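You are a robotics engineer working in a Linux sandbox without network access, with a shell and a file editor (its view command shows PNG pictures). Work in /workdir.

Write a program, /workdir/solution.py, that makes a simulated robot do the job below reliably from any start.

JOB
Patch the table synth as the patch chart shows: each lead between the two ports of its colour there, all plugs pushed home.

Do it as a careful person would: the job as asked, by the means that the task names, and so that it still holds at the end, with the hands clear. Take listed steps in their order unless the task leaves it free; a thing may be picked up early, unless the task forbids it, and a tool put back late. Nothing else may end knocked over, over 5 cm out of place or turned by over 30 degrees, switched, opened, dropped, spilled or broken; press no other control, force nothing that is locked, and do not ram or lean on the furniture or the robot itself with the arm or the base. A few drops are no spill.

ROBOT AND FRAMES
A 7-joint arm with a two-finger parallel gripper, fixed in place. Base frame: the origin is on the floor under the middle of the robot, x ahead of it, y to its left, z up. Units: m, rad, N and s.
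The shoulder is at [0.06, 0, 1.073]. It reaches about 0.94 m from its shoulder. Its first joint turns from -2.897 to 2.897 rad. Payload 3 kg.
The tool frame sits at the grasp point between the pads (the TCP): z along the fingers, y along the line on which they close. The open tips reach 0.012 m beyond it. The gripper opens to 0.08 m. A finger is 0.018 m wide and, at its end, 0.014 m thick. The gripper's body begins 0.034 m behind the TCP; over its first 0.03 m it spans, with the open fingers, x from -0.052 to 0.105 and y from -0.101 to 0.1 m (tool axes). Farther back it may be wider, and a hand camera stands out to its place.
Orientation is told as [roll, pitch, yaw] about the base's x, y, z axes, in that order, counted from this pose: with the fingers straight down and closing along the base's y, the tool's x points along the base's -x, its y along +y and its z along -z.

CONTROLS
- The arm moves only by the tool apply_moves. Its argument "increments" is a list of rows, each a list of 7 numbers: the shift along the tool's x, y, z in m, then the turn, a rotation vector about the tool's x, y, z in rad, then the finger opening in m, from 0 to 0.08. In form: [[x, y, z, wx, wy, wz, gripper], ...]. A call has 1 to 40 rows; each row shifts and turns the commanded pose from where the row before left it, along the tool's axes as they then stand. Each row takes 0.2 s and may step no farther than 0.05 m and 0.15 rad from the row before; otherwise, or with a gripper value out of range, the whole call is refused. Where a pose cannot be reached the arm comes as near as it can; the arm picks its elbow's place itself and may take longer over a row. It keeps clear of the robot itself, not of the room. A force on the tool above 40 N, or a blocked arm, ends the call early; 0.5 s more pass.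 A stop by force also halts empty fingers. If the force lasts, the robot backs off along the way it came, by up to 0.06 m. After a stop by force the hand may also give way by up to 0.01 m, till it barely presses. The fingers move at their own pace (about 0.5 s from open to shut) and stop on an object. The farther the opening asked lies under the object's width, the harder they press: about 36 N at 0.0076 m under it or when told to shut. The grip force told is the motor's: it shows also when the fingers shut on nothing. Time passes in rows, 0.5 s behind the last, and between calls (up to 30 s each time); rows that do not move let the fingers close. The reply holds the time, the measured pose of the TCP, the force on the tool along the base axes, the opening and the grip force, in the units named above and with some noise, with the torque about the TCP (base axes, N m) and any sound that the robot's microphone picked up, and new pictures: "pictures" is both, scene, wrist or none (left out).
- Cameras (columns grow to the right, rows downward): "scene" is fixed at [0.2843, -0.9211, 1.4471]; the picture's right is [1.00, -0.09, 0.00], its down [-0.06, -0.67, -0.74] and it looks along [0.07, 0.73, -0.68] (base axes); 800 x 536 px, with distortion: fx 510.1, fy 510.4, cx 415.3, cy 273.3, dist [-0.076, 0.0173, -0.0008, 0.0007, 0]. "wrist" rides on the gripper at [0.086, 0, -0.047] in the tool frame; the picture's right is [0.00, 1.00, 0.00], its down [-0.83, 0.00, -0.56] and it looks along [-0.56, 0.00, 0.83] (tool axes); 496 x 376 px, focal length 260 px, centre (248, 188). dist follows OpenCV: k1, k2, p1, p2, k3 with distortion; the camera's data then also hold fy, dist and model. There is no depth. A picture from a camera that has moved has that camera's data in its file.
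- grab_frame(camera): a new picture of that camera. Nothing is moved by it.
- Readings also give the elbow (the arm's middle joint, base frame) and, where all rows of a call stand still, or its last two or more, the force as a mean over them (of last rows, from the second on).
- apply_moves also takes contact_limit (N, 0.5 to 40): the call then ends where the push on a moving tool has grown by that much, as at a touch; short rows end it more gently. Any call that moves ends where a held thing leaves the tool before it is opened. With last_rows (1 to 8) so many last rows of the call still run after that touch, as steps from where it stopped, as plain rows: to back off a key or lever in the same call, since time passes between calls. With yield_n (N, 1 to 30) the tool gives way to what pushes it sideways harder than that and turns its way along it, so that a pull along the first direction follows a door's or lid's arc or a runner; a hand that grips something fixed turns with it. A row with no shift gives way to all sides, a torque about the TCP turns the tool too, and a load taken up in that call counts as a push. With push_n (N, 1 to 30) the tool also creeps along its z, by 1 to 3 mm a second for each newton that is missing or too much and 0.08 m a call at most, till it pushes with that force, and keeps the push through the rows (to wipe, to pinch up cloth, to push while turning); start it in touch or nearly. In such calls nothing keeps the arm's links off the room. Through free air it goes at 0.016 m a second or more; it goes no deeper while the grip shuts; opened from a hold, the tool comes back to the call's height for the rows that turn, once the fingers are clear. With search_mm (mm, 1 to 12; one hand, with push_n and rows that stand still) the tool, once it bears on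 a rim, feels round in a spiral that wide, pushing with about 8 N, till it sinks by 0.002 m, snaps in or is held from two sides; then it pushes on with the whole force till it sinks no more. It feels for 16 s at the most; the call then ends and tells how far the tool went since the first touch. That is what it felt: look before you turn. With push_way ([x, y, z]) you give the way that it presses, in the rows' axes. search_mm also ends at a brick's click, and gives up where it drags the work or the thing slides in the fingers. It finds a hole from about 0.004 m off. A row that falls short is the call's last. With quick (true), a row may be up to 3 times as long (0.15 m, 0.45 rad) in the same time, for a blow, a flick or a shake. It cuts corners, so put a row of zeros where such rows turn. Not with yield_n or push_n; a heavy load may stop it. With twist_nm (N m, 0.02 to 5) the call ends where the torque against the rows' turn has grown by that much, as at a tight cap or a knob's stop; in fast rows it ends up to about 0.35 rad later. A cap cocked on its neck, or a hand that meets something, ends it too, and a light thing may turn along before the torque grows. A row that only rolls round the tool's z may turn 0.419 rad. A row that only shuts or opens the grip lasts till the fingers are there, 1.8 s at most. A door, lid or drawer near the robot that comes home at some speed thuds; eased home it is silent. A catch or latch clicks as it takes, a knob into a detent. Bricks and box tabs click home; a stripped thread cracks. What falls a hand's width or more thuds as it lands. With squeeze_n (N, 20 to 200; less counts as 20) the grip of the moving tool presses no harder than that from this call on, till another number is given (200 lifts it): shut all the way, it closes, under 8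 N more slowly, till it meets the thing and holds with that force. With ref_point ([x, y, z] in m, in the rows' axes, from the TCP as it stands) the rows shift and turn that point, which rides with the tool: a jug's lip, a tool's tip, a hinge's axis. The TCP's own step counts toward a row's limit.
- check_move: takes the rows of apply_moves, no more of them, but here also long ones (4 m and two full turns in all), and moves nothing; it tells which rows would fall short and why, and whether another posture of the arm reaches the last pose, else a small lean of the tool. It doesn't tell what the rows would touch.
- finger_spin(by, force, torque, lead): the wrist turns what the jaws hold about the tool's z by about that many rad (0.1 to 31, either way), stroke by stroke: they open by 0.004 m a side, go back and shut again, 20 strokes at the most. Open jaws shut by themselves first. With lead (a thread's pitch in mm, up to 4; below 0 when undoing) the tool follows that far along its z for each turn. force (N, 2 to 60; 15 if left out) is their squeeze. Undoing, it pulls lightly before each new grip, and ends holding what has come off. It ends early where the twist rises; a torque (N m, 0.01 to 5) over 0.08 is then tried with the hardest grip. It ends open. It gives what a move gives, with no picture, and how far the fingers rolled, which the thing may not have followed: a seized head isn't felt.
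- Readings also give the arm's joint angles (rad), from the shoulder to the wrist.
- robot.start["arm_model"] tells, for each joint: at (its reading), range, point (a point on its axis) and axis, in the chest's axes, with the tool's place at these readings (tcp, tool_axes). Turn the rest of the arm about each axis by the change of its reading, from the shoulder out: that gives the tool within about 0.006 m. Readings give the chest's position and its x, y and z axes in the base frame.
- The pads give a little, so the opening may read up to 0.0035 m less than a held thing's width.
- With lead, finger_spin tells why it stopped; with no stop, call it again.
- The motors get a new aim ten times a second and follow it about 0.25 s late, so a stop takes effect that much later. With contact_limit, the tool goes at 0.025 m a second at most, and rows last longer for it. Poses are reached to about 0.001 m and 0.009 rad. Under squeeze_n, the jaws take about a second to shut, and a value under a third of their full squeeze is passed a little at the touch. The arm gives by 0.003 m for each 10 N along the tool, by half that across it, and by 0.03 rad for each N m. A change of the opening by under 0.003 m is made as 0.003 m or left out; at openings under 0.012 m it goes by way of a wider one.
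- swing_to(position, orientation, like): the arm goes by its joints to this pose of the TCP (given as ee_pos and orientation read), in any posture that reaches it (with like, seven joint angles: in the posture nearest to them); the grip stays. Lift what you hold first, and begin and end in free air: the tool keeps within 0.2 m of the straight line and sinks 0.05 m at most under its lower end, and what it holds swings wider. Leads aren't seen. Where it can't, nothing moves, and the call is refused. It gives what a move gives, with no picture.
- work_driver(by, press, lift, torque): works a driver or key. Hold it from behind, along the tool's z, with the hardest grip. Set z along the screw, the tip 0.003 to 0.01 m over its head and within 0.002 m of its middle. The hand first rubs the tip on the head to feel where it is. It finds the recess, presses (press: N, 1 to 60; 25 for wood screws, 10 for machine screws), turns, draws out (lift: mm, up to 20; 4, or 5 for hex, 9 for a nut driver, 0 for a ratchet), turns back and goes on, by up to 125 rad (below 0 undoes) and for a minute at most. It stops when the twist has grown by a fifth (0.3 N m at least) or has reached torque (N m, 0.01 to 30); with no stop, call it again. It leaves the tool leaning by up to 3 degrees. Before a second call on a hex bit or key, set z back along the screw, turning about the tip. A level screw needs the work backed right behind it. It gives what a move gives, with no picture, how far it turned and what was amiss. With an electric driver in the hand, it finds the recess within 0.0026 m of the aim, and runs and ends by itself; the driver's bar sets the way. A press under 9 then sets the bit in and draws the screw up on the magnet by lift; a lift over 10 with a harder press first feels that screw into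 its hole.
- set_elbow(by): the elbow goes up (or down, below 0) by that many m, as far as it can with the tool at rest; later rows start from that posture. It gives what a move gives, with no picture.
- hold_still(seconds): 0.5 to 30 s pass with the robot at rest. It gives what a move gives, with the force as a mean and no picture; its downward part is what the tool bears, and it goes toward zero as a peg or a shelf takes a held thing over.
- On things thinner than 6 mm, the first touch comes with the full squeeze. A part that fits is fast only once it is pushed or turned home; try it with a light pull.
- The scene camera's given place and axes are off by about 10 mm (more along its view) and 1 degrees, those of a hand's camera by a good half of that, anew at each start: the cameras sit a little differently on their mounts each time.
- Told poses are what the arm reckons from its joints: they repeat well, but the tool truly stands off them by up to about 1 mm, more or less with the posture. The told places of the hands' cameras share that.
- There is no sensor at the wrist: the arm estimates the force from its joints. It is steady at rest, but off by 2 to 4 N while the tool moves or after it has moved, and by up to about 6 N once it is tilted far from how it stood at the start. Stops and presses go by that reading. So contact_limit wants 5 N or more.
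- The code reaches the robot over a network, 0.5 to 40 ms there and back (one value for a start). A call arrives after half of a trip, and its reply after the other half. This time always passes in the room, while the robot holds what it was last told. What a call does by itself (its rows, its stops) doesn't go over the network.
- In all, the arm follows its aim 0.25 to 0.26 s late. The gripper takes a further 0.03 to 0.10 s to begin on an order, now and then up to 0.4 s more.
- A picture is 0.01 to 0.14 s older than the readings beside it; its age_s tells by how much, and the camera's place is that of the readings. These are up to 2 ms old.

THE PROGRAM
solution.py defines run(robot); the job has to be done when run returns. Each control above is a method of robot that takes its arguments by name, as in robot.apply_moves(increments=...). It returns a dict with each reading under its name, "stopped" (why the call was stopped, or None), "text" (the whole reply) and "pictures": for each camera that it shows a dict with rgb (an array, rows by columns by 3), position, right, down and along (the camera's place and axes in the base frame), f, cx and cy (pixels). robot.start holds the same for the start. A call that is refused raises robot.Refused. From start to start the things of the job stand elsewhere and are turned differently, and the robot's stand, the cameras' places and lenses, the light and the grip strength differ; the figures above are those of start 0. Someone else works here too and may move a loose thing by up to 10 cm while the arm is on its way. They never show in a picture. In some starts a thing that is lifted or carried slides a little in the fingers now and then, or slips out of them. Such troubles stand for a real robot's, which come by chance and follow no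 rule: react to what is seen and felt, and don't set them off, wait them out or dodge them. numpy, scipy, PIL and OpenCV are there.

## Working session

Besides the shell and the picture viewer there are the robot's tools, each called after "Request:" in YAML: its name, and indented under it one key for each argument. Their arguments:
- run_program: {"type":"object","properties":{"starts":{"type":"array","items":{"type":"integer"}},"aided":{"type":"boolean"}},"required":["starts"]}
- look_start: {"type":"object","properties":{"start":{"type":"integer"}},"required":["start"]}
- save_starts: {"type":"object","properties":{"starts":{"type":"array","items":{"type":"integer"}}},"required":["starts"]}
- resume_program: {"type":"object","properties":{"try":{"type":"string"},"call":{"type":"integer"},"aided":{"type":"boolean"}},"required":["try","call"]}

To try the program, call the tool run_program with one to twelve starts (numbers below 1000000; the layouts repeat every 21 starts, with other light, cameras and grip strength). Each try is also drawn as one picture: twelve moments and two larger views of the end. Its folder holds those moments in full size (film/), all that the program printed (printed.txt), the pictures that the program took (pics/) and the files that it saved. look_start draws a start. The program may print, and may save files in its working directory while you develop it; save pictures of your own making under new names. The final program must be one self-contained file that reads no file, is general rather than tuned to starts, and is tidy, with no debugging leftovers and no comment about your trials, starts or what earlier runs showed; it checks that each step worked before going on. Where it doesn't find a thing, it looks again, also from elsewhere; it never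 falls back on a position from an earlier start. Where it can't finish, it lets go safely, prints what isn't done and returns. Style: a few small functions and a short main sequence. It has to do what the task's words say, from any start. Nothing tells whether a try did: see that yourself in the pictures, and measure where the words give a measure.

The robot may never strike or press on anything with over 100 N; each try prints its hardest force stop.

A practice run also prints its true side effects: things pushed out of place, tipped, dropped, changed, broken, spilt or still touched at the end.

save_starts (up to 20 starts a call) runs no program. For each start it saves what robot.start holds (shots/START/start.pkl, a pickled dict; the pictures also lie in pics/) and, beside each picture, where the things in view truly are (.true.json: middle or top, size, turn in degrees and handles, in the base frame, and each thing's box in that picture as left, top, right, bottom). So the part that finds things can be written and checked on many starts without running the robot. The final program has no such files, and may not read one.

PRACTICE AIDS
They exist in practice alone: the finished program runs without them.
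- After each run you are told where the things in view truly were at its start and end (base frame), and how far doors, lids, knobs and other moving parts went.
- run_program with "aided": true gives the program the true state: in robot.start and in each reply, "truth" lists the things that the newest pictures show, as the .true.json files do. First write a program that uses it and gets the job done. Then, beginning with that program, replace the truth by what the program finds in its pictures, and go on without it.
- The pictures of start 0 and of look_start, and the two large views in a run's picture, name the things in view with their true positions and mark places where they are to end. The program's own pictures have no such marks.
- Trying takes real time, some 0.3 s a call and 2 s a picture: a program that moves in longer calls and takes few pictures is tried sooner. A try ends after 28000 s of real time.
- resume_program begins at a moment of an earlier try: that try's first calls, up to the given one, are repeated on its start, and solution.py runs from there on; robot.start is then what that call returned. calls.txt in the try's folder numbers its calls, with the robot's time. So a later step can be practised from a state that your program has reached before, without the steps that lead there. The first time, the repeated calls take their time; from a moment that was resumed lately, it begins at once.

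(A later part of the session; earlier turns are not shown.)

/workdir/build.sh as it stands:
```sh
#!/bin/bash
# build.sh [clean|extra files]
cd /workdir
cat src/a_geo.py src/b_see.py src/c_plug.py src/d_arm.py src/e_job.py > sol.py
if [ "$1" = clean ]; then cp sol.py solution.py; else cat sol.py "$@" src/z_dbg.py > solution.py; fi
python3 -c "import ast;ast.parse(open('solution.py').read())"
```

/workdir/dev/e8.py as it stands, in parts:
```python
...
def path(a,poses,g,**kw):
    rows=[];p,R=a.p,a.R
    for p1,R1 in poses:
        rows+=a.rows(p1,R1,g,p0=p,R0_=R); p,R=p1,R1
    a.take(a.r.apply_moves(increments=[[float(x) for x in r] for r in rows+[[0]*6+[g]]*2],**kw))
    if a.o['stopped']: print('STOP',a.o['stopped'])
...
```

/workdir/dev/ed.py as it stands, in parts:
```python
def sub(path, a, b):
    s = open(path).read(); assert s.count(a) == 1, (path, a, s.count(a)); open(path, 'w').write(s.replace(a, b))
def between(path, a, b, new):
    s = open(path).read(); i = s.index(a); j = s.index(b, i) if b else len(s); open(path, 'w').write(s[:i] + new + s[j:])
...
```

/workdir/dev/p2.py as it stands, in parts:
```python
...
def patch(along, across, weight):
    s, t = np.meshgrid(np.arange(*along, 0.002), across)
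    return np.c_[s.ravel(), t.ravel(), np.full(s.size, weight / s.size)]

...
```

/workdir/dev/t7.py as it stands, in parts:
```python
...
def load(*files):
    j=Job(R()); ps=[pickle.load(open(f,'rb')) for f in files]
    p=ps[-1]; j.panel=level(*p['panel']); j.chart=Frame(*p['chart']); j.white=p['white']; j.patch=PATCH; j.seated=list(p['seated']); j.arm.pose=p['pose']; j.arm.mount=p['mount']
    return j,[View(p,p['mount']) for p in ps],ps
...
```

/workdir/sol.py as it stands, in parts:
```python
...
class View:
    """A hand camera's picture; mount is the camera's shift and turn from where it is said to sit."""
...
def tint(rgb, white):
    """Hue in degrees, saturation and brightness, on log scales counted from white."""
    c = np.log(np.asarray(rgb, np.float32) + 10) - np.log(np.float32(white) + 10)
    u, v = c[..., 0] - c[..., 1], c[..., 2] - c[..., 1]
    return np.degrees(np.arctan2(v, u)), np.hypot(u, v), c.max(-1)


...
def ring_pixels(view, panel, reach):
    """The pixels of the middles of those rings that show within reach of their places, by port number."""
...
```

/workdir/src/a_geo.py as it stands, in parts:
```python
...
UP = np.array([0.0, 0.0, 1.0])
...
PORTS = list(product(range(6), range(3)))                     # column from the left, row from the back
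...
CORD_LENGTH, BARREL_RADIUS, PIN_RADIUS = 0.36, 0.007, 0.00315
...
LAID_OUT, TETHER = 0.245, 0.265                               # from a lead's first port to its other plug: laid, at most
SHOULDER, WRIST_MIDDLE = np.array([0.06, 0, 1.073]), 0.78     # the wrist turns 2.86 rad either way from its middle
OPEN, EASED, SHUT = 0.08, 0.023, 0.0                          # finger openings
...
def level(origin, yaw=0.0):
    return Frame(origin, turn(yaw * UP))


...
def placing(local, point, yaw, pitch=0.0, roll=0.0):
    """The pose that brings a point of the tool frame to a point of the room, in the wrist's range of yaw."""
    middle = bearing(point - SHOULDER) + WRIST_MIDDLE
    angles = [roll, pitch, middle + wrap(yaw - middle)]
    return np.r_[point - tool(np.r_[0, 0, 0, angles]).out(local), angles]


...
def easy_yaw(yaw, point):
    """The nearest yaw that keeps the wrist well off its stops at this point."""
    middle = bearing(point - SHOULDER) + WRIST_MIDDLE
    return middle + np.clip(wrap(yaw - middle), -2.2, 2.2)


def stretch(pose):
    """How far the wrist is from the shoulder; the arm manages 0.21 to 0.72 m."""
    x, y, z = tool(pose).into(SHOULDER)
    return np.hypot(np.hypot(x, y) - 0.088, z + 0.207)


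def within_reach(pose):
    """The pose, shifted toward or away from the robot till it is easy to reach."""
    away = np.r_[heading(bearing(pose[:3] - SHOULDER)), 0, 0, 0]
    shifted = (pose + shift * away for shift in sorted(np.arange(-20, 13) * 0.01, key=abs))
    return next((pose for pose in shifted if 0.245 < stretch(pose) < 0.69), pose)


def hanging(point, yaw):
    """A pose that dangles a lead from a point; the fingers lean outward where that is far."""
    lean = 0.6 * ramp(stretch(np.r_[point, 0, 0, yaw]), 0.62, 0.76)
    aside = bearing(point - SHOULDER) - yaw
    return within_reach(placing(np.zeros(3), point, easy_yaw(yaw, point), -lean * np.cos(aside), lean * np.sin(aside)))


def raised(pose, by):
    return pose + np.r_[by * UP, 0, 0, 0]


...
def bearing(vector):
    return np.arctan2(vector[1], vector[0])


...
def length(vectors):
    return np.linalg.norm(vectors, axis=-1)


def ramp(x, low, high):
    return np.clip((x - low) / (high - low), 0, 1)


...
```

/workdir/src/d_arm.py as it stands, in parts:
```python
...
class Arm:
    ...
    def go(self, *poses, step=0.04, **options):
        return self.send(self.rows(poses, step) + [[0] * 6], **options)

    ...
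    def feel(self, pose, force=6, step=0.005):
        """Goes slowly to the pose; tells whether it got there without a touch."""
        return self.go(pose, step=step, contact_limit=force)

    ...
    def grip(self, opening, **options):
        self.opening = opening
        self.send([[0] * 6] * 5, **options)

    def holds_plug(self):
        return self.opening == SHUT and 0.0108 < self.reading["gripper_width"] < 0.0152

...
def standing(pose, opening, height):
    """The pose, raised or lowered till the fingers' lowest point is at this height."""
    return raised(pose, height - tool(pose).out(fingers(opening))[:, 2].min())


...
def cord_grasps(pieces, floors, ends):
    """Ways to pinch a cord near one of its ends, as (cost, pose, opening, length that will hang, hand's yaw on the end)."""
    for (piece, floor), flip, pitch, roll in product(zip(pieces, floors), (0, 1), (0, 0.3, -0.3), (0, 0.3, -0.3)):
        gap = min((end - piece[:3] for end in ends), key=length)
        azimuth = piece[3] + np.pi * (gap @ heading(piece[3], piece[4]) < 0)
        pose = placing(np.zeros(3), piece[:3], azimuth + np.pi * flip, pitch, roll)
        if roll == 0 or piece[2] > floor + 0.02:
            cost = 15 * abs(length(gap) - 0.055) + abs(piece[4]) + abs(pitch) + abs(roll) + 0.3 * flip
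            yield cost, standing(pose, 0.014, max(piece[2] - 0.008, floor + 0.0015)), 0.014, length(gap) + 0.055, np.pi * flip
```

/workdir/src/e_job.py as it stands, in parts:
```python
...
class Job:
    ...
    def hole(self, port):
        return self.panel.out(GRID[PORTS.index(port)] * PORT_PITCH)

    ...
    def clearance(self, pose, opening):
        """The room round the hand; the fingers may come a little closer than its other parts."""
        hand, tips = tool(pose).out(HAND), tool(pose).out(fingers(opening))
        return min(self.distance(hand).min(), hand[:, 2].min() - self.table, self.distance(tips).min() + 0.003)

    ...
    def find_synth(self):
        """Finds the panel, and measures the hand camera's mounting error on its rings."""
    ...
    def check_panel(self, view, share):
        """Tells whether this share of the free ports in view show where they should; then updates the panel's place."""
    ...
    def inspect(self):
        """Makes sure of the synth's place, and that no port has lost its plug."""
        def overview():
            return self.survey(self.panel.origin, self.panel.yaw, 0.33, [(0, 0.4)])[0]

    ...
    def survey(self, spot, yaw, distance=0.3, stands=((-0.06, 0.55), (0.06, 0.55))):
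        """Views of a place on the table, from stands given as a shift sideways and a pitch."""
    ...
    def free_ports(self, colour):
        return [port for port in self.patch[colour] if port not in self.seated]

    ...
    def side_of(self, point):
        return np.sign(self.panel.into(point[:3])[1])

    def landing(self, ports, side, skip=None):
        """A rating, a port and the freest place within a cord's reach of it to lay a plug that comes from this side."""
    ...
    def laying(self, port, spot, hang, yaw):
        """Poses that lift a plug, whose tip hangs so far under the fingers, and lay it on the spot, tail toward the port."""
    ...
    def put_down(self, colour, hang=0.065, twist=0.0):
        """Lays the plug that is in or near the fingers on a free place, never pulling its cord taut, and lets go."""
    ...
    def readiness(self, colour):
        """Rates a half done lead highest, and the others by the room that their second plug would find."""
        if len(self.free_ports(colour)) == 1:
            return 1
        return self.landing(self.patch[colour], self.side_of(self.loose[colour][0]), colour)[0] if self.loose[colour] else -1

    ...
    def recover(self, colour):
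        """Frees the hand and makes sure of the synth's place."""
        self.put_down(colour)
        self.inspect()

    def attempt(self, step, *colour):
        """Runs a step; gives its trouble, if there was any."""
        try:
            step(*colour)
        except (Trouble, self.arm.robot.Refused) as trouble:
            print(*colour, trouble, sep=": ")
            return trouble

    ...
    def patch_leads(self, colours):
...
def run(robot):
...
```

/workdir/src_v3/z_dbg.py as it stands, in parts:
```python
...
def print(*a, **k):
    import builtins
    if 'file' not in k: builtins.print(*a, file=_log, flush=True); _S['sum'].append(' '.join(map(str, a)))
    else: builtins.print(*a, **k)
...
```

```bash
cd /workdir && cat src/e_job.py src/z_dbg.py
```

```text
# ---------------------------------------------------------------- the job

class Job:
    def __init__(self, robot):
        self.arm = Arm(robot)
        self.panel = self.chart = self.white = None
        self.patch = {}           # colour: its two ports
        self.seated = []          # the ports that hold their plugs
        self.loose = {}           # colour: its loose plugs as last seen
        self.lanes = None         # where on the table plugs lay at first, in the panel's frame
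        self.missed = []          # poses in which a grasp failed

    @property
    def table(self):
        return self.panel.origin[2] - SYNTH_HEIGHT

    def hole(self, port):
        return self.panel.out(GRID[PORTS.index(port)] * PORT_PITCH)

    # ---- keeping clear

    def distance(self, points):
        """How far points are from the synth, its knobs, the seated plugs and the chart."""
        boxes = [(self.panel, [-0.07, -END_WALL, -0.1], [0.13, END_WALL, 0]),
                 (self.panel, [0.099, -0.133, 0], [0.123, 0.133, 0.014]),
                 (self.chart, [-0.01, -0.22, -0.15], [0.31, 0.22, 0.004])]
        boxes += [(level(self.hole(port)), [-0.007, -0.007, 0], [0.007, 0.007, 0.047]) for port in self.seated]
        gaps = [np.maximum(low - local, local - high).max(-1) for frame, low, high in boxes for local in [frame.into(points)]]
        return np.min(gaps, 0)

    def clearance(self, pose, opening):
        """The room round the hand; the fingers may come a little closer than its other parts."""
        hand, tips = tool(pose).out(HAND), tool(pose).out(fingers(opening))
        return min(self.distance(hand).min(), hand[:, 2].min() - self.table, self.distance(tips).min() + 0.003)

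    def route(self, goal):
        """Poses that lead up, across and down to the goal, as low as is safe."""
        start = self.arm.pose
        for height in self.table + np.array([0.21, 0.26, 0.31, 0.37]):
            ends = [raised(pose, max(height - pose[2], 0)) for pose in (start, goal)]
            across = [within_reach(pose) for pose in np.linspace(*ends, int(length((goal - start)[:2]) / 0.1) + 2)]
            if self.chart is None or all(self.clearance(pose, OPEN) > 0.015 for pose in np.linspace(across[:-1], across[1:], 4)[1:-1].reshape(-1, 6)):
                break
        return across + [goal]

    def travel(self, goal, slack=0.02):
        if not self.arm.go(*self.route(goal), step=0.025 if self.arm.opening == SHUT else 0.045):
            raise Trouble("the arm was stopped on its way")
        if not self.arm.arrived(goal, slack):
            raise Trouble("the arm falls short of a pose")

    # ---- looking

    def find_synth(self):
        """Finds the panel, and measures the hand camera's mounting error on its rings."""
        arm, free = self.arm, len(PORTS) - len(self.seated)
        arm.go(within_reach(np.r_[arm.pose[:2], 1.12, 0, 0, arm.pose[5]]))
        for radius, angle in product((0.47, 0.56, 0.4), np.radians([10, 45, -25, 75, -55])):
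            arm.go(looking(heading(angle) * radius + 0.775 * UP, 0.45, angle, 0.5))
            view = arm.look()
            grid = find_port_grid(view, 0.775, 0.75 * free)
            if grid:
                break
        else:
            raise Trouble("the synth is not in sight")
        slack = np.r_[[0.1] * 4, [0.03] * 3, [0.04] * 3]
        shots = [(view.picture, ring_pixels(view, grid, 0.006))]
        panel, mount = fit_panel(shots, level(grid.origin, grid.yaw), arm.mount, slack)
        for yaw, pitch in ((-1.3, 0.2), (0, 0), (1.4, 0.5)):
            arm.go(looking(panel.origin, 0.24, panel.yaw + yaw, pitch))
            view = View(arm.look().picture, mount)
            shots.append((view.picture, ring_pixels(view, panel, 0.02)))
            panel, mount = fit_panel(shots, panel, mount, slack)
        if min(len(rings) for _, rings in shots) < max(0.5 * free, 4):
            raise Trouble("the ports do not show clearly")
        self.panel, arm.mount, self.white = panel, mount, paper_white(view, panel)

    def read_chart(self):
        target, yaw = self.panel.out([0.3, 0, 0.09]), self.panel.yaw
        for distance, aside in ((0.4, 0), (0.34, 0), (0.38, 0.12), (0.38, -0.12), (0.3, 0)):
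            self.arm.go(looking(target + self.panel.axes[:, 1] * aside, distance, yaw, -0.1))
            view = self.arm.look()
            fit, chart = find_chart(view, self.panel)
            patch = read_patch(view, chart)
            if fit > 0.4 and patch == self.patch and all(len(ports) == 2 for ports in patch.values()):
                self.chart = chart
                return
            if fit > 0.3:
                target, yaw, self.patch = chart.out([CHART_RISE, 0, 0]), chart.yaw, patch
        raise Trouble("the chart cannot be read")

    def check_panel(self, view, share):
        """Tells whether this share of the free ports in view show where they should; then updates the panel's place."""
        rings = ring_pixels(view, self.panel, 0.005)
        free = [number for number, port in enumerate(PORTS) if port not in self.seated]
        in_view = (abs(view.pixel(self.panel.out(GRID[free] * PORT_PITCH)) - [248, 138]) < [236, 126]).all(1)
        if not rings or len(rings.keys() & free) < share * in_view.sum():
            return False
        slack = np.r_[0.01, 0.01, 0, 0.003, np.zeros(6)]
        self.panel, _ = fit_panel([(view.picture, rings)], self.panel, self.arm.mount, slack)
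        return True

    def inspect(self):
        """Makes sure of the synth's place, and that no port has lost its plug."""
        def overview():
            return self.survey(self.panel.origin, self.panel.yaw, 0.33, [(0, 0.4)])[0]

        view = overview()
        if not self.check_panel(view, 0.9):
            self.find_synth()
            view = overview()
        for number, (u, v) in ring_pixels(view, self.panel, 0.003).items():
            if PORTS[number] in self.seated and tint(cv2.getRectSubPix(view.rgb, (1, 1), (u, v)), self.white)[2] < -1.5:
                self.seated.remove(PORTS[number])

    def outward(self, side):
        return self.panel.yaw + side * np.pi / 2

    def survey(self, spot, yaw, distance=0.3, stands=((-0.06, 0.55), (0.06, 0.55))):
        """Views of a place on the table, from stands given as a shift sideways and a pitch."""
        self.arm.opening, views = OPEN, []
        for aside, pitch in stands:
            pose = looking(np.r_[spot[:2], self.table] + aside * heading(yaw + np.pi / 2), distance, yaw, pitch)
            while self.clearance(pose, OPEN) < 0.025:
                pose = within_reach(raised(pose, 0.02))
            self.travel(pose, 0.15)
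            views.append(self.arm.look())
        return views

    def sights(self, colour, views):
        return [(view, likeness(view.rgb, self.white, colour)) for view in views]

    def loose_plugs(self, colour, views):
        seated = [self.hole(port) + 0.017 * UP for port in self.seated]
        found = [(score, plug) for score, plug in find_plugs(self.sights(colour, views), self.table)
                 if self.distance(plug[:3]) > 0 and all(length(plug[:3] - place) > 0.02 for place in seated)]
        return [(score, plug) for score, plug in found[:len(self.free_ports(colour))] if score > 0.75 * found[0][0]]

    def find_leads(self, colours):
        """Looks at the table on both sides of the synth and notes where these leads' loose plugs lie."""
        found = {colour: [] for colour in colours}
        for side in (1, -1):
            views = self.survey(self.panel.out([0.03, side * 0.26, 0]), self.outward(side), 0.36)
            for colour in colours:
                found[colour] = max(found[colour], self.loose_plugs(colour, views), key=lambda fits: sum(score - 0.4 for score, _ in fits))
        self.loose.update({colour: [plug for _, plug in found[colour]] for colour in colours})

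    def free_ports(self, colour):
        return [port for port in self.patch[colour] if port not in self.seated]

    def locate(self, colour):
        """The lead's loose plugs and the views that show them: where they were last, else anywhere."""
        for again in (False, True):
            if again or not self.loose[colour]:
                self.find_leads([colour])
            for plug in self.loose[colour][:1]:
                views = self.survey(plug[:3], plug[3] + np.pi)
                self.loose[colour] = [plug for _, plug in self.loose_plugs(colour, views)]
                if self.loose[colour]:
                    return self.loose[colour], views
        raise Awkward("no loose plug is in sight")

    # ---- taking hold

    def clutter(self, views):
        """A function that tells how much of the loose leads shows where the fingers would come down."""
        colours = [colour for colour in self.patch if colour != "white" or self.free_ports(colour)]
        shown = [(view, np.max([likeness(view.rgb, self.white, colour) for colour in colours], 0)) for view in views]

        def under(pose, opening):
            tips = np.array(list(product(np.linspace(-0.009, 0.009, 7), both(*opening / 2 + np.linspace(0.001, 0.015, 7)), [0.005])))
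            return np.min([view.sample(like, tool(pose).out(tips)[None]) for view, like in shown], 0).mean()
        return under

    def best_grasp(self, grasps, views, crowded):
        """The reachable one of (cost, pose, opening, ...) that costs least, with clutter and lack of room counted in."""
        under, rated = self.clutter(views), []
        for cost, pose, opening, *rest in sorted(grasps, key=lambda grasp: grasp[0]):
            if len(rated) > 9 and cost > rated[9][0]:
                break
            shifted = [(under(other, opening) + 5 * abs(aside), other) for aside in (0, -0.0025, 0.0025)
                       for other in [pose + np.r_[aside * tool(pose).axes[:, 1], 0, 0, 0]]]
            crowding, pose = min(shifted, key=lambda choice: choice[0])
            room = self.clearance(pose, opening)
            cost += 8 * crowding + ramp(room, 0.014, 0.004) + sum(2 * ramp(length((pose - other)[:3]), 0.02, 0) for other in self.missed)
            cost += 4 * ramp(abs(pose[5] - easy_yaw(pose[5], pose[:3])), 0.25, 0.65) + 2 * ramp(abs(stretch(pose) - 0.475), 0.2, 0.245)
            if room > 0.004 and crowding < crowded:
                rated = sorted(rated + [(cost, pose, opening, *rest)], key=lambda grasp: grasp[0])
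        for _, pose, *rest in rated[:16]:
            if self.arm.reaches(*self.route(pose)):
                return pose, *rest
        raise Awkward("there is no room for the fingers")

    def take(self, pose, sink=0.0):
        """Lowers the fingers to the pose, and by as much farther as they are free to sink, and shuts them gently."""
        arm = self.arm
        if not arm.arrived(raised(pose, 0.08), 0.04):
            self.travel(within_reach(raised(pose, 0.08)))
        self.missed.append(pose)
        arm.settle(raised(pose, 0.08))
        if arm.feel(raised(pose, 0.008), 8):
            arm.feel(raised(pose, -sink), 7, 0.002)
        if arm.pose[2] - pose[2] > 0.005:
            raise Awkward("something lies in the fingers' way")
        arm.grip(SHUT, squeeze_n=20)

    def pick(self, colour):
        """Looks closely at a plug and takes it by its barrel; gives how it lies in the tool frame."""
        arm = self.arm
        plugs, views = self.locate(colour)
        pose, _, aimed, _ = self.best_grasp(plug_grasps(plugs), views, 0.13)
        arm.opening = 0.05
        self.travel(within_reach(raised(pose, 0.13) + np.r_[tool(pose).axes[:2, 1] * 0.05, 0, 0, 0, 0]))
        views = [arm.look()]
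        arm.go(within_reach(raised(pose, 0.08)))
        views.append(arm.look())
        near = [plug for _, plug in self.loose_plugs(colour, views) if length(plug[:3] - aimed[:3]) < 0.02]
        if not near:
            raise Trouble("a plug is no longer where it was")
        pose, arm.opening, _, held = self.best_grasp(plug_grasps(near), views, 0.13)
        self.take(pose)
        arm.rise(0.04, step=0.01)
        if not arm.holds_plug():
            raise Trouble("the fingers missed a plug")
        self.missed.pop()
        return held

    # ---- turning it upright

    def arc(self, x, side, point, way):
        """Poses that swing the hand over the pin's tip while that rests on an end wall, at this x of the panel."""
        inward, facing = -side * self.panel.axes[:, 1], np.sign(way[0])
        dip = np.arctan2(way[2], abs(way[0]))
        first, spot = np.clip(0.4, dip, dip + 0.25), self.panel.out([x, side * END_WALL, -0.012])
        poses = []
        for done in np.linspace(0, 1, 9):
            angle = first + (np.pi / 2 - first) * done
            place = spot - inward * (PIN_RADIUS * np.sin(angle) + TO_TIP * np.cos(angle)) + UP * TO_TIP * np.sin(angle)
            held = point * [1 - done, 0, 1] - [CREEP * facing * done, 0, 0]
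            poses.append(placing(held, place, bearing(-facing * inward), facing * (dip - first) * (1 - done)))
        return [poses[0] - np.r_[0.007 * inward, 0, 0, 0]] + poses

    def stand_up(self, point, way):
        """Turns the held plug in the fingers till it points along them; gives where its tip should then be."""
        arm, here = self.arm, self.panel.into(self.arm.pose[:3])
        side, rated = np.sign(here[1]), []
        for x in np.arange(-0.055, 0.12, 0.007):
            poses = self.arc(x, side, point, way)
            room = min(self.clearance(pose, 0.014) for pose in poses[:6:2])
            if room > 0.004:
                rated.append((abs(x - here[0]) + 0.1 * ramp(room, 0.014, 0.004), poses))
        if not rated:
            raise Trouble("there is no room to turn a plug")
        poses = min(rated, key=lambda rating: rating[0])[1]
        self.travel(raised(poses[0], 0.07))
        if not arm.feel(poses[0], 8):
            raise Trouble("something is in the way at the synth's wall")
        arm.settle(poses[0])
        arm.go(*poses[1:], step=0.004)
        arm.go(arm.pose + np.r_[side * 0.003 * self.panel.axes[:, 1], 0, 0, 0], raised(arm.pose, 0.03), step=0.01)
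        arm.grip(SHUT, squeeze_n=200)
        if not arm.holds_plug():
            raise Trouble("a plug slipped out")
        return np.array([-CREEP * np.sign(way[0]), 0, point[2] + TO_TIP])

    # ---- plugging it in

    def measure_tip(self, port, tip, yaw):
        """Finds the pin's tip in the tool frame: its z from a touch beside the port, its line of sight from pictures."""
        arm, shots = self.arm, []

        def beside(height):
            return placing(tip + [0, 0.012, 0], self.hole(port) + height * UP, yaw)

        def look():
            shots.append((arm.look(), tool(arm.pose)))
            return self.check_panel(shots[-1][0], 0.5)

        self.travel(beside(0.1))
        if not look():
            raise Trouble("the ports are not where they were")
        arm.go(beside(0.016), step=0.012)
        if arm.feel(beside(-0.018), step=0.004):
            raise Trouble("a plug does not stand in the fingers")
< truncated lines 285-295 >
    def sweep(self, port, tip, yaw, radius):
        """Leads the pin round the port just over the panel, so that no cord stays under the plug's shoulder."""
        offsets = [*(radius * heading(np.linspace(0.5, 2.5, 9) * np.pi)), np.zeros(3)]
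        self.arm.go(*(placing(tip + offset, self.hole(port) + 0.0025 * UP, yaw) for offset in offsets), step=0.01)

    def depth(self, tip):
        return self.panel.origin[2] - tool(self.arm.pose).out(tip)[2]

    def enter(self, port, tip, yaw, pitch):
        """Sets the pin into the port, feeling round it where the first try meets the panel; tells whether it is in."""
        arm = self.arm
        for aside in [(0, 0), (0.0025, 0), (-0.0025, 0), (0, 0.002), (0, -0.002)]:
            arm.settle(placing(tip + [*aside, 0], self.hole(port) + 0.006 * UP, yaw, pitch))
            arm.rise(-0.024, step=0.004, contact_limit=6)
            if self.depth(tip) > 0.004:
                return True
            arm.rise(0.006)

    def push_home(self, port, tip):
        """Works the pin down its port, rocking it where it wedges, and pushes till it snaps in."""
        arm, hole = self.arm, self.hole(port)
        roll, pitch, yaw = arm.pose[3:]
        leans = [(0.08, 0), (-0.08, 0), (0.17, 0), (-0.17, 0), (0, 0.05), (0, -0.05), (0, 0)]
        while arm.holds_plug() and leans and self.depth(tip) < 0.015:
            if not arm.press(14) and arm.holds_plug():
                arm.press(14, placing(tool(arm.pose).into(hole), hole, yaw, *np.add((pitch, roll), leans.pop(0))))
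        for _ in range(7):
            if arm.holds_plug() and not arm.snapped and 0.015 <= self.depth(tip) < 0.038:
                arm.press(29)
        arm.ease()

    def regrip(self, port):
        """Takes hold of a plug that has left the fingers and stands in its port; gives about where its tip is."""
        arm = self.arm
        pose = placing(np.zeros(3), self.hole(port) + 0.044 * UP, arm.pose[5])
        arm.grip(EASED)
        arm.go(np.r_[arm.pose[:2], pose[2] + 0.035, arm.pose[3:]], raised(pose, 0.035), step=0.01)
        arm.feel(pose, 8)
        arm.grip(SHUT)
        if not arm.holds_plug():
            raise Trouble("a plug slipped out")
        return np.array([0, 0, 0.056])

    def plug_in(self, port, expected):
        """Plugs the upright plug in. It is home once it snaps or withstands a pull, which else draws it out again."""
        arm = self.arm
        arm.snapped, yaw = False, easy_yaw(arm.pose[5], self.hole(port))
        for radius in (0.011, 0.018, 0.018):
            tip = self.measure_tip(port, expected, yaw)
            self.sweep(port, tip, yaw, radius)
            if not self.enter(port, tip, yaw, np.clip((expected[0] - tip[0]) / tip[2], -0.15, 0.15)):
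                continue
            self.push_home(port, tip)
            if not arm.snapped and not arm.holds_plug():
                tip = expected = self.regrip(port)
                self.push_home(port, tip)
            if arm.snapped or not arm.feel(raised(arm.pose, self.depth(tip) + 0.005), 14) and self.depth(tip) > 0.025:
                self.seated.append(port)
                arm.grip(EASED)
                arm.rise(0.08)
                return
        raise Trouble("a plug does not go home")

    # ---- laying leads on the table

    def side_of(self, point):
        return np.sign(self.panel.into(point[:3])[1])

    def landing(self, ports, side, skip=None):
        """A rating, a port and the freest place within a cord's reach of it to lay a plug that comes from this side."""
        others = np.array([plug[:3] - heading(plug[3]) * back for colour, plugs in self.loose.items() if colour != skip
                           for plug in plugs for back in np.arange(-0.05, 0.2, 0.01)] + [np.zeros(3)])
        rated = []
        for port, to, aside in product(ports, (1, -1), np.linspace(-0.6, 0.6, 19)):
            way, lanes = heading(self.outward(to) + aside), np.r_[self.lanes[self.lanes[:, 1] * to > 0, 0], -0.02, 0.08]
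            spot = np.r_[self.hole(port)[:2], self.table] + LAID_OUT * way
            (x, y, _), radius = self.panel.into(spot), length((spot - SHOULDER)[:2])
            room = length(others[:, None] - spot - np.linspace(-0.03, 0.09, 7)[:, None] * way).min()
            faults = [0.1 * abs(x - lanes.mean()), 0.3 * max(radius - 0.66, 0.38 - radius, 0), 0.015 * (to != side),
                      2 * max(lanes.min() + 0.08 - x, x - lanes.max(), 0), 0.5 * max(to * y - END_WALL - 0.16, 0),
                      max(0.11 - self.distance(spot + 0.03 * UP), 0)]
            rated.append((min(room, 0.08) - sum(faults), port, spot))
        return max(rated, key=lambda rating: rating[0])

    def laying(self, port, spot, hang, yaw):
        """Poses that lift a plug, whose tip hangs so far under the fingers, and lay it on the spot, tail toward the port."""
        start, way = self.arm.pose, heading(bearing(spot - self.hole(port)))
        foot, side = spot + 0.065 * way, self.side_of(start)
        beside = side == self.side_of(spot) and abs(self.panel.into(start[:3])[1]) > END_WALL
        top = np.r_[start[:2], self.table + hang + (0.06 if beside else 0.19)]
        top += heading(self.outward(side)) * 0.1 * (hang == CORD_LENGTH)
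        points = [*np.linspace(top, np.r_[foot[:2], top[2]], 4), foot + (hang + 0.03) * UP]
        points += [foot + 0.96 * hang * (UP * np.cos(angle) - way * np.sin(angle)) for angle in np.linspace(0.1, 1, 6)]
        yaws = np.interp(range(len(points)), (0, 3), (start[5], hanging(foot, yaw)[5]))
        return [pose for pose in map(hanging, points, yaws) if self.clearance(pose, EASED) > 0.005]

    def lay_out(self, colour):
        """Lets the held lead's other plug down on a free place; gives the port for the held one."""
        arm = self.arm
        _, port, spot = self.landing(self.patch[colour], self.side_of(arm.pose), colour)
        yaw = bearing(spot - self.hole(port))
        poses = self.laying(port, spot, CORD_LENGTH, yaw)
        self.loose[colour] = [np.r_[spot, yaw, 0]]
        if not (arm.go(*poses[:5], step=0.03) and arm.go(poses[5], step=0.006) and arm.go(*poses[6:], step=0.02)):
            raise Trouble("a plug slipped out")
        return port

    def put_down(self, colour, hang=0.065, twist=0.0):
        """Lays the plug that is in or near the fingers on a free place, never pulling its cord taut, and lets go."""
        arm, side = self.arm, self.side_of(self.arm.pose)
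        if arm.opening == SHUT and arm.reading["gripper_width"] > 0.001:
            ports = [port for port in self.patch[colour] if port in self.seated] or [(1, 1) if side > 0 else (4, 1)]
            _, port, spot = self.landing(ports, side)
            yaw = bearing(spot - self.hole(port))
            self.loose[colour] = [np.r_[spot, yaw, 0]]
            anchor, slack = self.hole(port) + 0.06 * UP, min(TETHER, CORD_LENGTH + 0.04 - hang) if port in self.seated else 1
            for pose in self.laying(port, spot, hang, yaw + twist):
                pose[:3] = anchor + (pose[:3] - anchor) * min(1, slack / length(pose[:3] - anchor))
                if self.clearance(pose, EASED) > 0.005 and not arm.go(pose, step=0.005, contact_limit=10, squeeze_n=20):
                    slack = length(arm.pose[:3] - anchor) - 0.012
        arm.grip(0.03)
        arm.rise(0.1)

    def tow(self, colour):
        """Takes a lead by its cord, near a plug that cannot be grasped where it lies, and lays that plug elsewhere."""
        ends = [plug[:3] for plug in self.loose[colour]]
        middle = (ends + [self.hole(port) for port in self.patch[colour] if port in self.seated] + [self.panel.origin])[0]
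        views = self.survey(middle, self.outward(self.side_of(middle)), 0.33, ((-0.07, 0.6), (0.07, 0.6), (0, 0.15)))
        parts = [plug[:3] + heading(*plug[3:]) * ahead for plugs in self.loose.values() for plug in plugs for ahead in (-0.01, 0.01, 0.03)]
        pieces = [piece for piece in find_cord(self.sights(colour, views), middle, self.table)
                  if self.distance(piece[:3]) > 0 and all(length(piece[:3] - part) > 0.022 for part in parts)]
        ends = ends or sorted((piece[:3] for piece in pieces), key=lambda point: length(point - middle))[-1:]
        floors = [self.table + SYNTH_HEIGHT * (self.distance(np.r_[piece[:2], self.table]) < 0.015) for piece in pieces]
        pose, self.arm.opening, hang, twist = self.best_grasp(cord_grasps(pieces, floors, ends), views, 1)
        self.take(pose, 0.005)
        if self.arm.reading["gripper_width"] < 0.001:
            raise Trouble("the fingers missed a cord")
        self.put_down(colour, hang, twist)

    # ---- one plug after the other

    def readiness(self, colour):
        """Rates a half done lead highest, and the others by the room that their second plug would find."""
        if len(self.free_ports(colour)) == 1:
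            return 1
        return self.landing(self.patch[colour], self.side_of(self.loose[colour][0]), colour)[0] if self.loose[colour] else -1

    def patch_plug(self, colour):
        self.arm.unwind()
        tip = self.stand_up(*self.pick(colour))
        ports = self.free_ports(colour)
        self.plug_in(self.lay_out(colour) if len(ports) == 2 else ports[0], tip)
        if len(ports) == 1:
            self.loose[colour] = []

    def recover(self, colour):
        """Frees the hand and makes sure of the synth's place."""
        self.put_down(colour)
        self.inspect()

    def attempt(self, step, *colour):
        """Runs a step; gives its trouble, if there was any."""
        try:
            step(*colour)
        except (Trouble, self.arm.robot.Refused) as trouble:
            print(*colour, trouble, sep=": ")
            return trouble

    def look_round(self):
        self.find_synth()
        self.read_chart()
        self.find_leads(self.patch)
        self.lanes = self.panel.into(np.reshape([plug[:3] for plugs in self.loose.values() for plug in plugs], (-1, 3)))

    def patch_leads(self, colours):
        failures = dict.fromkeys(colours, 0)
        while waiting := [colour for colour in colours if self.free_ports(colour) and failures[colour] < 8]:
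            colour = max(waiting, key=lambda colour: self.readiness(colour) - 0.02 * failures[colour])
            trouble = self.attempt(self.patch_plug, colour)
            if trouble:
                failures[colour] += 1
                self.attempt(self.recover, colour)
            if isinstance(trouble, Awkward) and self.attempt(self.tow, colour):
                self.attempt(self.recover, colour)

    def withdraw(self):
        self.arm.grip(OPEN)
        self.arm.go(within_reach(np.r_[self.arm.pose[:2], 1.1, 0, 0, self.arm.pose[5]]))


def run(robot):
    job = Job(robot)
    if job.attempt(job.look_round) and job.attempt(job.look_round):
        print("Not done: no lead is patched.")
    else:
        job.patch_leads(job.patch)
        missing = [f"{colour} at column {column + 1}, row {row + 1}" for colour in job.patch for column, row in job.free_ports(colour)]
        print("Not done: " + "; ".join(missing) if missing else "All plugs are home.")
    job.attempt(job.withdraw)


# ======== practice logging
import pickle as _pk, time as _tm, io as _io, contextlib as _cl
np.set_printoptions(precision=4, suppress=True, linewidth=200)
_log = open('log.txt', 'w'); _S = {'n': 0, 'job': None, 'tag': '', 'calls': 0, 'sum': []}
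def L(*a): print(*a, file=_log, flush=True)
def _fmt(v):
    if isinstance(v, View): return 'V'
    if isinstance(v, Frame): return f'F({v.origin},{v.yaw:.4f})'
    if isinstance(v, (list, tuple)): return '[' + ', '.join(_fmt(x) for x in v) + ']'
    if isinstance(v, np.ndarray): return str(v) if v.size < 12 else 'arr'
    if isinstance(v, float): return f'{v:.4f}'
    return str(v)
def _wrap(owner, name, res=True):
    f = getattr(owner, name) if owner else globals()[name]
    def g(*a, **k):
        old = _S['tag']; _S['tag'] = name; t = _tm.process_time(); args = _fmt(a[1:] if owner else a)
        if owner: L(f'> {name} {args} call {_S["calls"]} t {_S["job"].arm.reading["clock"]} q {_S["job"].arm.reading["joint angles"]}')
        try: r = f(*a, **k)
        except Trouble as e: L(f'! {name}: {e}'); raise
        finally: _S['tag'] = old
        if res and r is not None: L(f'< {name} {_fmt(r)} cpu {_tm.process_time() - t:.1f}')
        return r
    setattr(owner, name, g) if owner else globals().__setitem__(name, g)
for _n in _WRAP_JOB if '_WRAP_JOB' in globals() else 'patch_plug loose_plugs best_grasp pick stand_up measure_tip enter push_home put_down find_leads read_chart lay_out tow take locate'.split():
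    if hasattr(Job, _n): _wrap(Job, _n)
for _n in ('find_pin', 'find_chart', 'read_patch'):
    if _n in globals(): _wrap(None, _n)
class _Robot:
    def __init__(s, r): s.r = r; s.start = r.start; s.Refused = r.Refused
    def __getattr__(s, n):
        f = getattr(s.r, n)
        def g(**k):
            o = f(**k); _S['calls'] += 1; job = _S['job']
            if n == 'grab_frame':
                _S['n'] += 1; d = dict(o['pictures'][k['camera']]); a = job.arm
                d.update(pose=a.pose, mount=a.mount, truth=o.get('truth'), white=job.white, seated=list(job.seated),
                         panel=job.panel and (job.panel.origin, job.panel.yaw), chart=job.chart and (job.chart.origin, job.chart.axes), colour=_S.get('colour'))
                nm = f'{_S["n"]:03d}_{_S["tag"]}'; _pk.dump(d, open(nm + '.pkl', 'wb')); L('  pic', nm)
                for t in o.get('truth') or []:
                    if 'plug' in t['name'] and length(np.array(t['centre']) - a.pose[:3]) < 0.03: L('   truth in hand', t['name'], tool(a.pose).into(t['centre']), t.get('tilt'))
            elif n == 'check_move':
                if 'would fall short' in o: L('  short', str(o['would fall short'])[:150])
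            elif 'out of reach' in o['text'] or n == 'swing_to':
                L('  reach', _S['calls'], n, o['joint angles'], o['text'][o['text'].find('out of reach'):][:150].split('\n')[0])
            elif o['stopped'] or o.get('heard') or 'push_n' in k or max(map(abs, o['force'])) > 5:
                L('  ', _S['calls'], {a: b for a, b in k.items() if a not in ('increments', 'push_way')}, o['ee_pos'], o['orientation'], 'F', o['force'], o['gripper_width'], o.get('heard', ''), str(o['stopped'])[:75])
            return o
        return g
_init = Job.__init__
def _init2(s, r): _S['job'] = s; _init(s, r)
Job.__init__ = _init2
_pp = Job.patch_plug
def _pp2(s, colour, *a): _S['colour'] = colour; return _pp(s, colour, *a)
Job.patch_plug = _pp2
def dbg_look(job):
    job.arm.look()
def print(*a, **k):
    import builtins
    if 'file' not in k: builtins.print(*a, file=_log, flush=True); _S['sum'].append(' '.join(map(str, a)))
    else: builtins.print(*a, **k)
_run = run
def run(robot):
    _run(_Robot(robot)); _S['tag'] = 'end'; _S['job'].arm.look(); open('summary.txt', 'w').write('\n'.join(_S['sum']) + '\n')
```

```bash
cd /workdir && sed -n 270,300p src/e_job.py; ls; ls dev; ls runs 2>/dev/null | tail -20; cat dev/ed.py dev/brief.py dev/show.sh
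```

```text
        arm, shots = self.arm, []

        def beside(height):
            return placing(tip + [0, 0.012, 0], self.hole(port) + height * UP, yaw)

        def look():
            shots.append((arm.look(), tool(arm.pose)))
            return self.check_panel(shots[-1][0], 0.5)

        self.travel(beside(0.1))
        if not look():
            raise Trouble("the ports are not where they were")
        arm.go(beside(0.016), step=0.012)
        if arm.feel(beside(-0.018), step=0.004):
            raise Trouble("a plug does not stand in the fingers")
        tip = np.array([tip[0], 0, arm.pose[2] - self.panel.origin[2]])
        for height in (0.045, 0.016):
            arm.go(beside(height), step=0.012)
            look()
        clearness, y, end = find_pin(shots, tip[0])
        eye = shots[-1][1].into(shots[-1][0].camera.origin)
        ray = np.array([tip[0], y, end - 0.0016]) - eye
        found = eye + ray * (tip[2] - eye[2]) / ray[2]
        if not arm.holds_plug() or abs(found[0] - tip[0]) > 0.018 and clearness > 0.3:
            raise Trouble("a plug does not stand in the fingers")
        return found if clearness > 0.3 else tip

    def sweep(self, port, tip, yaw, radius):
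        """Leads the pin round the port just over the panel, so that no cord stays under the plug's shoulder."""
        offsets = [*(radius * heading(np.linspace(0.5, 2.5, 9) * np.pi)), np.zeros(3)]
        self.arm.go(*(placing(tip + offset, self.hole(port) + 0.0025 * UP, yaw) for offset in offsets), step=0.01)
build.sh
dev
pics
runs
shots
sol.py
solution.py
src
src_v1
src_v2
src_v3
start0
v
base.py
brief.py
e1.py
e10.py
e11.py
e12.py
e13.py
e2.py
e3.py
e4.py
e5.py
e6.py
e7.py
e8.py
e9.py
ed.py
lay.py
meas.py
mont.py
p1.py
p2.py
show.sh
t1.py
t10.py
t11.py
t12.py
t13.py
t14.py
t15.py
t2.py
t3.py
t4.py
t5.py
t6.py
t7.py
t8.py
t9.py
x1.py
x2.py
017_start6
018_start1
019_start0
019_start14
019_start5
019_start9
020_start5
021_start9
022_start0
022_start14
022_start5
022_start9
023_start0
023_start10
023_start5
023_start9
024_start133
024_start22
024_start66
024_start88
def sub(path, a, b):
    s = open(path).read(); assert s.count(a) == 1, (path, a, s.count(a)); open(path, 'w').write(s.replace(a, b))
def between(path, a, b, new):
    s = open(path).read(); i = s.index(a); j = s.index(b, i) if b else len(s); open(path, 'w').write(s[:i] + new + s[j:])
g, b, c, d, e = ('src/%s.py' % n for n in ('a_geo', 'b_see', 'c_plug', 'd_arm', 'e_job'))
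import sys,re
for d in sys.argv[1:]:
    print('==',d); out=''; seen=False
    for l in open(d+'/log.txt'):
        l=l.rstrip()
        if l.startswith('> patch_plug'):
            print(out); m=re.match(r'> patch_plug \[(\w+).*call (\d+) t (\S+)',l); out=f'{m[1]} c{m[2]} t{float(m[3]):.0f}:'; seen=False
        elif l.startswith('EXTRA'): out+=' X'+l[6:]
        elif l.startswith('> take'):
            v=[float(x) for x in re.findall(r'-?\d+\.\d*',l)]
            if abs(v[3])>.01 or abs(v[4]-.35)>.01: out+=f' g(r{v[3]:.1f} p{v[4]:.2f})'
        elif l.startswith('< pick') and '-0.9' in l[30:45]: out+=' flip'
        elif 'truth in hand' in l and 'MT' in out: tilt=l.split()[-1]
        elif l.startswith('> enter'): out+=f' tilt{tilt} pitch{float(re.findall(r"-?\d+\.\d*",l)[4]):.2f}'
        elif l.startswith('> measure_tip'): out+=' MT'+l[15:21].replace(' ',''); tilt='?'
        elif l.startswith('> tow'): out+=' TOW'
        elif l.startswith('> put_down'): out+=' PUT'
        elif l.startswith('> find_leads') and out: out+=' SEARCH'
        elif l.startswith('  pic') and 'pick' in l and ' pic' not in out: out+=' pic'+l[6:9]
        elif 'push_n' in l: out+=('P' if "'push_n': 29" in l else 'p' if 'yield' in l else 'r')+('!' if 'snap' in l else '')+(' STOP' if 'above 40' in l else '')
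        elif l.startswith('> push_home'): out+=' '
        elif l.startswith('! ') and not l.startswith('! patch_plug'): out+=' !'+l[2:60] if l.split(': ')[-1] not in out else ''
        elif l.startswith('  short'): out+='~'
        elif l.startswith('  reach'): out+=' SWING' if 'swing_to' in l else ' REACH'
        elif 'thud' in l: out+=' THUD'
        elif 'above 40' in l or 'blocked' in l or 'left the' in l: out+=' STOP'
        elif "'contact_limit': 10" in l and 'stopped' in l: out+=' tug'
        elif l.startswith('Not') or l.startswith('All'): out+='\n'+l
    print(out)
awk -v a="call $2 " -v n=$3 'index($0,"> patch_plug")&&index($0,a){f=1} f&&n-->0' runs/$1/log.txt | grep -v "^> best_grasp\|^> loose_plugs\|^< locate" | cut -c1-${4:-190}
```

```bash
cd /workdir && cat dev/t15.py; cat dev/t7.py | head -30; cat dev/x2.py
```

```text
import sys,glob,pickle,re; sys.path.insert(0,'/workdir/dev')
from t7 import *
j,V,ps=load(glob.glob('runs/024_start22/*_end.pkl')[0])
j.seated=[p for v in PATCH.values() for p in v]
plug=np.r_[0.5,0.3,j.table+0.007,0,0]
seen=set()
for cost,pose,op,_,(pt,way) in plug_grasps([plug]):
    key=(round(pt[2],4),round(way[0],2),round(way[2],2))
    if key in seen or op>0.0231: continue
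    seen.add(key); r=[]
    for side in (1,-1):
        r.append(max(min(j.clearance(p,0.014) for p in j.arc(x,side,pt,way)[:6:2]) for x in np.arange(-0.055,0.12,0.007)))
    print(key,np.round(r,4))
# emptiness
for d in ('22','88','133','66'):
    out=[]
    for f in sorted(glob.glob(f'runs/024_start{d}/*_.pkl')+glob.glob(f'runs/024_start{d}/*_end.pkl'))[4:]:
        p=pickle.load(open(f,'rb')); v=View(p,p['mount'])
        for n,(u,w) in ring_pixels(v,level(*p['panel']),0.003).items():
            out.append((PORTS[n] in p['seated'],float(tint(cv2.getRectSubPix(v.rgb,(1,1),(u,w)),p['white'])[2].item())))
    o=np.array(out); print(d,'free',np.percentile(o[o[:,0]==0,1],[5,50,80,95]),'seated',np.sort(o[o[:,0]==1,1]).round(1)[:40])
import sys,glob,pickle,time; sys.path.insert(0,'/workdir')
from sol import *
np.set_printoptions(precision=3,suppress=True,linewidth=200)
class R:
    start=pickle.load(open('shots/0/start.pkl','rb'))
    def check_move(s,**k): return {}
PATCH={'red':[(0,0),(1,0)],'yellow':[(1,1),(2,0)],'orange':[(1,2),(3,0)],'purple':[(0,1),(4,1)],'blue':[(2,1),(4,0)],'green':[(3,1),(5,1)],'white':[(4,2),(5,0)]}
def load(*files):
    j=Job(R()); ps=[pickle.load(open(f,'rb')) for f in files]
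    p=ps[-1]; j.panel=level(*p['panel']); j.chart=Frame(*p['chart']); j.white=p['white']; j.patch=PATCH; j.seated=list(p['seated']); j.arm.pose=p['pose']; j.arm.mount=p['mount']
    return j,[View(p,p['mount']) for p in ps],ps
if __name__=='__main__':
  for d in sys.argv[1:]:
    j,V,ps=load(*sorted(glob.glob(d+'/*find_leads.pkl'))[:4]); it=iter([V[:2],V[2:]])
    j.survey=lambda *a: next(it)
    t=time.time(); j.find_leads(j.patch); print(d,round(time.time()-t,1),{c:len(v) for c,v in j.loose.items()})
    j.lanes = j.panel.into([plug[:3] for plugs in j.loose.values() for plug in plugs])
    left=list(PATCH)
    while left:
        t=time.time(); c=j.next_lead(left); t=time.time()-t; sd=j.side_of(j.loose[c][0]); r=j.landing(c,PATCH[c],sd)
        print(' ',c,round(r[0],3),r[1],j.panel.into(r[2])[:2],round(t,1),end=';'); left.remove(c); j.loose[c]=[]
    print()

_X = {'n': 0, 'p': 0}
_enter = Job.enter
def _enter2(s, port, tip, yaw, pitch):
    _X['n'] += 1
    extra = {1: 0.13, 2: -0.13, 5: 0.2, 6: -0.2}.get(_X['n'], 0)
    if extra: L('EXTRA', extra)
    return _enter(s, port, tip, yaw, pitch + extra)
Job.enter = _enter2
_plug_in = Job.plug_in
def _plug_in2(s, port, tip):
    _X['p'] += 1
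    if _X['p'] == 4:
        s.measure_tip(port, tip, easy_yaw(s.arm.pose[5], s.hole(port)), 0.011); raise Trouble('on purpose')
    return _plug_in(s, port, tip)
Job.plug_in = _plug_in2
```

```bash
cd /workdir && cat > /tmp/ed1.py <<'EOF'
import sys; sys.path.insert(0,'dev')
from ed import *
between(g,'def hanging(point, yaw):','def raised','''def hanging(point, yaw, pitch=0.0):
    """A pose that dangles a lead from a point; the fingers lean outward where that is far."""
    lean = 0.6 * ramp(stretch(np.r_[point, 0, 0, yaw]), 0.62, 0.76)
    aside = bearing(point - SHOULDER) - yaw
    pitch = min(pitch - lean * np.cos(aside), 0.7)
    return within_reach(placing(np.zeros(3), point, easy_yaw(yaw, point), pitch, lean * np.sin(aside)))


''')
sub(d,'''as (cost, pose, opening, length that will hang, hand's yaw on the end)."""''','''as (cost, pose, opening, length that will hang)."""''')
between(d,'        gap = min((end - piece[:3]',None,'''        gap = min(length(end - piece[:3]) for end in ends)
        pose = placing(np.zeros(3), piece[:3], piece[3] + np.pi * flip, pitch, roll)
        if roll == 0 or piece[2] > floor + 0.02:
            cost = 15 * abs(gap - 0.055) + abs(piece[4]) + abs(pitch) + abs(roll)
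            yield cost, standing(pose, 0.014, max(piece[2] - 0.008, floor + 0.0015)), 0.014, gap + 0.055


''')
sub(e,'''0.3 * max(radius - 0.66, 0.38 - radius, 0), 0.015 * (to != side),''','''0.3 * max(radius - 0.66, 0.38 - radius, 0), max(radius - 0.71, 0), 0.015 * (to != side),''')
sub(e,'def laying(self, port, spot, hang, yaw):','def laying(self, port, spot, hang, yaw, pitch=0.0):')
between(e,'        yaws = np.interp(range(len(points))','    def lay_out','''        shares = ramp(np.arange(len(points)), 0, 3)
        yaws = start[5] + shares * (hanging(foot, yaw)[5] - start[5])
        return [pose for pose in map(hanging, points, yaws, shares * pitch) if self.clearance(pose, EASED) > 0.005]

''')
between(e,'    def put_down(self','    def tow','''    def put_down(self, colour, hang=0.065):
        """Lays the plug that is in or under the fingers on a free place, never pulling its cord taut, and lets go."""
        arm, side, tugs = self.arm, self.side_of(self.arm.pose), 0
        if arm.opening == SHUT and arm.reading["gripper_width"] > 0.001:
            ports = [port for port in self.patch[colour] if port in self.seated] or [(1, 1) if side > 0 else (4, 1)]
            _, port, spot = self.landing(ports, side)
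            outward = bearing(spot - self.hole(port))
            self.loose[colour] = [np.r_[spot, outward, 0]]
            anchor, slack = self.hole(port) + 0.06 * UP, min(TETHER, CORD_LENGTH + 0.04 - hang) if port in self.seated else 1
            yaw, pitch = (outward + np.pi, 0.5) if arm.holds_plug() else (arm.pose[5], 0)
            for pose in self.laying(port, spot, hang, yaw, pitch):
                pose[:3] = anchor + (pose[:3] - anchor) * min(1, slack / length(pose[:3] - anchor))
                back = arm.pose - pose
                if tugs < 3 and self.clearance(pose, EASED) > 0.005 and not arm.go(pose, step=0.005, contact_limit=10, squeeze_n=20):
                    arm.go(arm.pose + back * 0.012 / max(length(back[:3]), 0.04), step=0.01)
                    slack, tugs = length(arm.pose[:3] - anchor), tugs + 1
        arm.grip(0.03)
        arm.feel(raised(arm.pose, 0.08), 10)

''')
sub(e,'pose, self.arm.opening, hang, twist = self.best_grasp','pose, self.arm.opening, hang = self.best_grasp')
sub(e,'self.put_down(colour, hang, twist)','self.put_down(colour, hang)')
between(e,'    def inspect(self):','    def outward','''    def overview(self):
        return self.survey(self.panel.origin, self.panel.yaw, 0.33, [(0, 0.4)])[0]

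    def check_ports(self):
        """Makes sure that no port has lost its plug: an empty one shows its dark hole."""
        view = self.overview()
        for number, middle in ring_pixels(view, self.panel, 0.003).items():
            _, saturation, brightness = tint(cv2.getRectSubPix(view.rgb, (1, 1), tuple(middle)), self.white)
            if PORTS[number] in self.seated and brightness < -1.5 and saturation < 0.45:
                self.seated.remove(PORTS[number])

''')
between(e,'    def recover(self','    def attempt','''    def recover(self, colour):
        """Frees the hand and makes sure of the synth's place."""
        self.put_down(colour)
        if not self.check_panel(self.overview(), 0.7):
            self.find_synth()

''')
between(e,'    def patch_leads(self','    def withdraw','''    def patch_leads(self):
        failures = dict.fromkeys(self.patch, 0)
        while waiting := [colour for colour in self.patch if self.free_ports(colour) and failures[colour] < 4]:
            colour = max(waiting, key=lambda colour: self.readiness(colour) - 0.02 * failures[colour])
            trouble = self.attempt(self.patch_plug, colour)
            if trouble:
                failures[colour] += 1
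                self.attempt(self.recover, colour)
            if isinstance(trouble, Awkward) and self.attempt(self.tow, colour):
                self.attempt(self.recover, colour)

    def missing(self):
        return [f"{colour} at column {column + 1}, row {row + 1}" for colour in self.patch for column, row in self.free_ports(colour)]

''')
between(e,'def run(robot):',None,'''def run(robot):
    job = Job(robot)
    if job.attempt(job.look_round) and job.attempt(job.look_round):
        print("Not done: no lead is patched.")
    else:
        for _ in range(2):
            if job.missing():
                job.patch_leads()
                job.attempt(job.check_ports)
        print("Not done: " + "; ".join(job.missing()) if job.missing() else "All plugs are home.")
    job.attempt(job.withdraw)
''')
EOF
python3 /tmp/ed1.py && ./build.sh && cat > dev/t16.py <<'EOF'
import sys,glob,pickle,re; sys.path.insert(0,'/workdir/dev')
from t7 import *
for d in sys.argv[1:]:
    out=[]
    for f in sorted(glob.glob(f'{d}/*_.pkl')+glob.glob(f'{d}/*_end.pkl')+glob.glob(f'{d}/*_check_ports.pkl'))[4:]:
        p=pickle.load(open(f,'rb')); v=View(p,p['mount'])
        for n,m in ring_pixels(v,level(*p['panel']),0.003).items():
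            _,s,b=tint(cv2.getRectSubPix(v.rgb,(1,1),tuple(m)),p['white'])
            out.append((PORTS[n] in p['seated'],b.item(),s.item()))
    o=np.array(out).reshape(-1,3); fr=o[o[:,0]==0]; se=o[o[:,0]==1]
    print(d,len(fr),'free b',np.percentile(fr[:,1],[5,50,80,95]) if len(fr) else '', 's',np.percentile(fr[fr[:,1]<-1.5,2],[5,50,95,100]) if (fr[:,1]<-1.5).any() else '','seated',se[np.argsort(se[:,1])][:8,1:].round(2).tolist())
EOF
python3 dev/t16.py runs/024_start* runs/023_start*
```

```text
runs/024_start133 348 free b [-2.048 -1.776 -1.635 -0.917] s [0.039 0.095 0.191 0.708] seated [[-2.35, 0.16], [-2.3, 0.14], [-2.28, 0.1], [-2.25, 0.18], [-2.2, 0.09], [-2.2, 0.26], [-2.16, 0.19], [-2.12, 0.25]]
runs/024_start22 39 free b [-2.316 -2.111 -1.949 -1.628] s [0.029 0.096 0.219 0.502] seated [[-0.67, 0.55], [-0.66, 0.5], [-0.52, 0.52], [-0.26, 1.09], [-0.25, 0.87], [-0.23, 0.91], [-0.21, 0.7], [-0.18, 1.02]]
runs/024_start66 628 free b [-2.031 -1.774 -1.678 -0.361] s [0.111 0.159 0.206 0.906] seated [[-1.8, 0.22], [-1.8, 0.16], [-1.8, 0.22], [-1.8, 0.13], [-1.8, 0.16], [-1.77, 0.15], [-1.77, 0.15], [-1.77, 0.18]]
runs/024_start88 39 free b [-2.198 -1.814 -1.736 -1.106] s [0.031 0.067 0.111 0.287] seated [[-0.87, 1.08], [-0.86, 0.81], [-0.73, 0.77], [-0.6, 0.91], [-0.58, 0.57], [-0.56, 0.54], [-0.54, 0.57], [-0.51, 0.53]]
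runs/023_start0 33 free b [-1.988 -1.8   -1.71  -1.433] s [0.014 0.051 0.12  0.217] seated [[0.03, 0.94], [0.05, 0.76], [0.1, 0.73]]
runs/023_start10 33 free b [-2.111 -1.879 -1.739 -1.66 ] s [0.033 0.073 0.162 0.166] seated [[-0.55, 0.65], [-0.37, 0.78]]
runs/023_start5 49 free b [-2.257 -2.003 -1.892 -1.688] s [0.055 0.095 0.169 0.196] seated [[-0.61, 0.71], [-0.53, 0.95]]
runs/023_start9 31 free b [-2.067 -1.918 -1.717 -1.651] s [0.115 0.163 0.221 0.282] seated [[-0.09, 0.96], [-0.05, 0.83], [0.06, 0.79]]
```

```bash
cd /workdir && cat > /tmp/ed2.py <<'EOF'
import sys; sys.path.insert(0,'dev')
from ed import *
sub(e,'''        """Frees the hand and makes sure of the synth's place."""
        self.put_down(colour)
        if not self.check_panel(self.overview(), 0.7):
            self.find_synth()
''','''        """Frees the hand, and makes sure of the synth's place and of the plugs in it."""
        self.put_down(colour)
        if not self.check_panel(self.overview(), 0.9):
            self.find_synth()
        self.check_ports()
''')
EOF
python3 /tmp/ed2.py && ./build.sh && python3 -m pyflakes sol.py 2>&1 | head; nproc
```

```text
python3.13: No module named pyflakes
2
```

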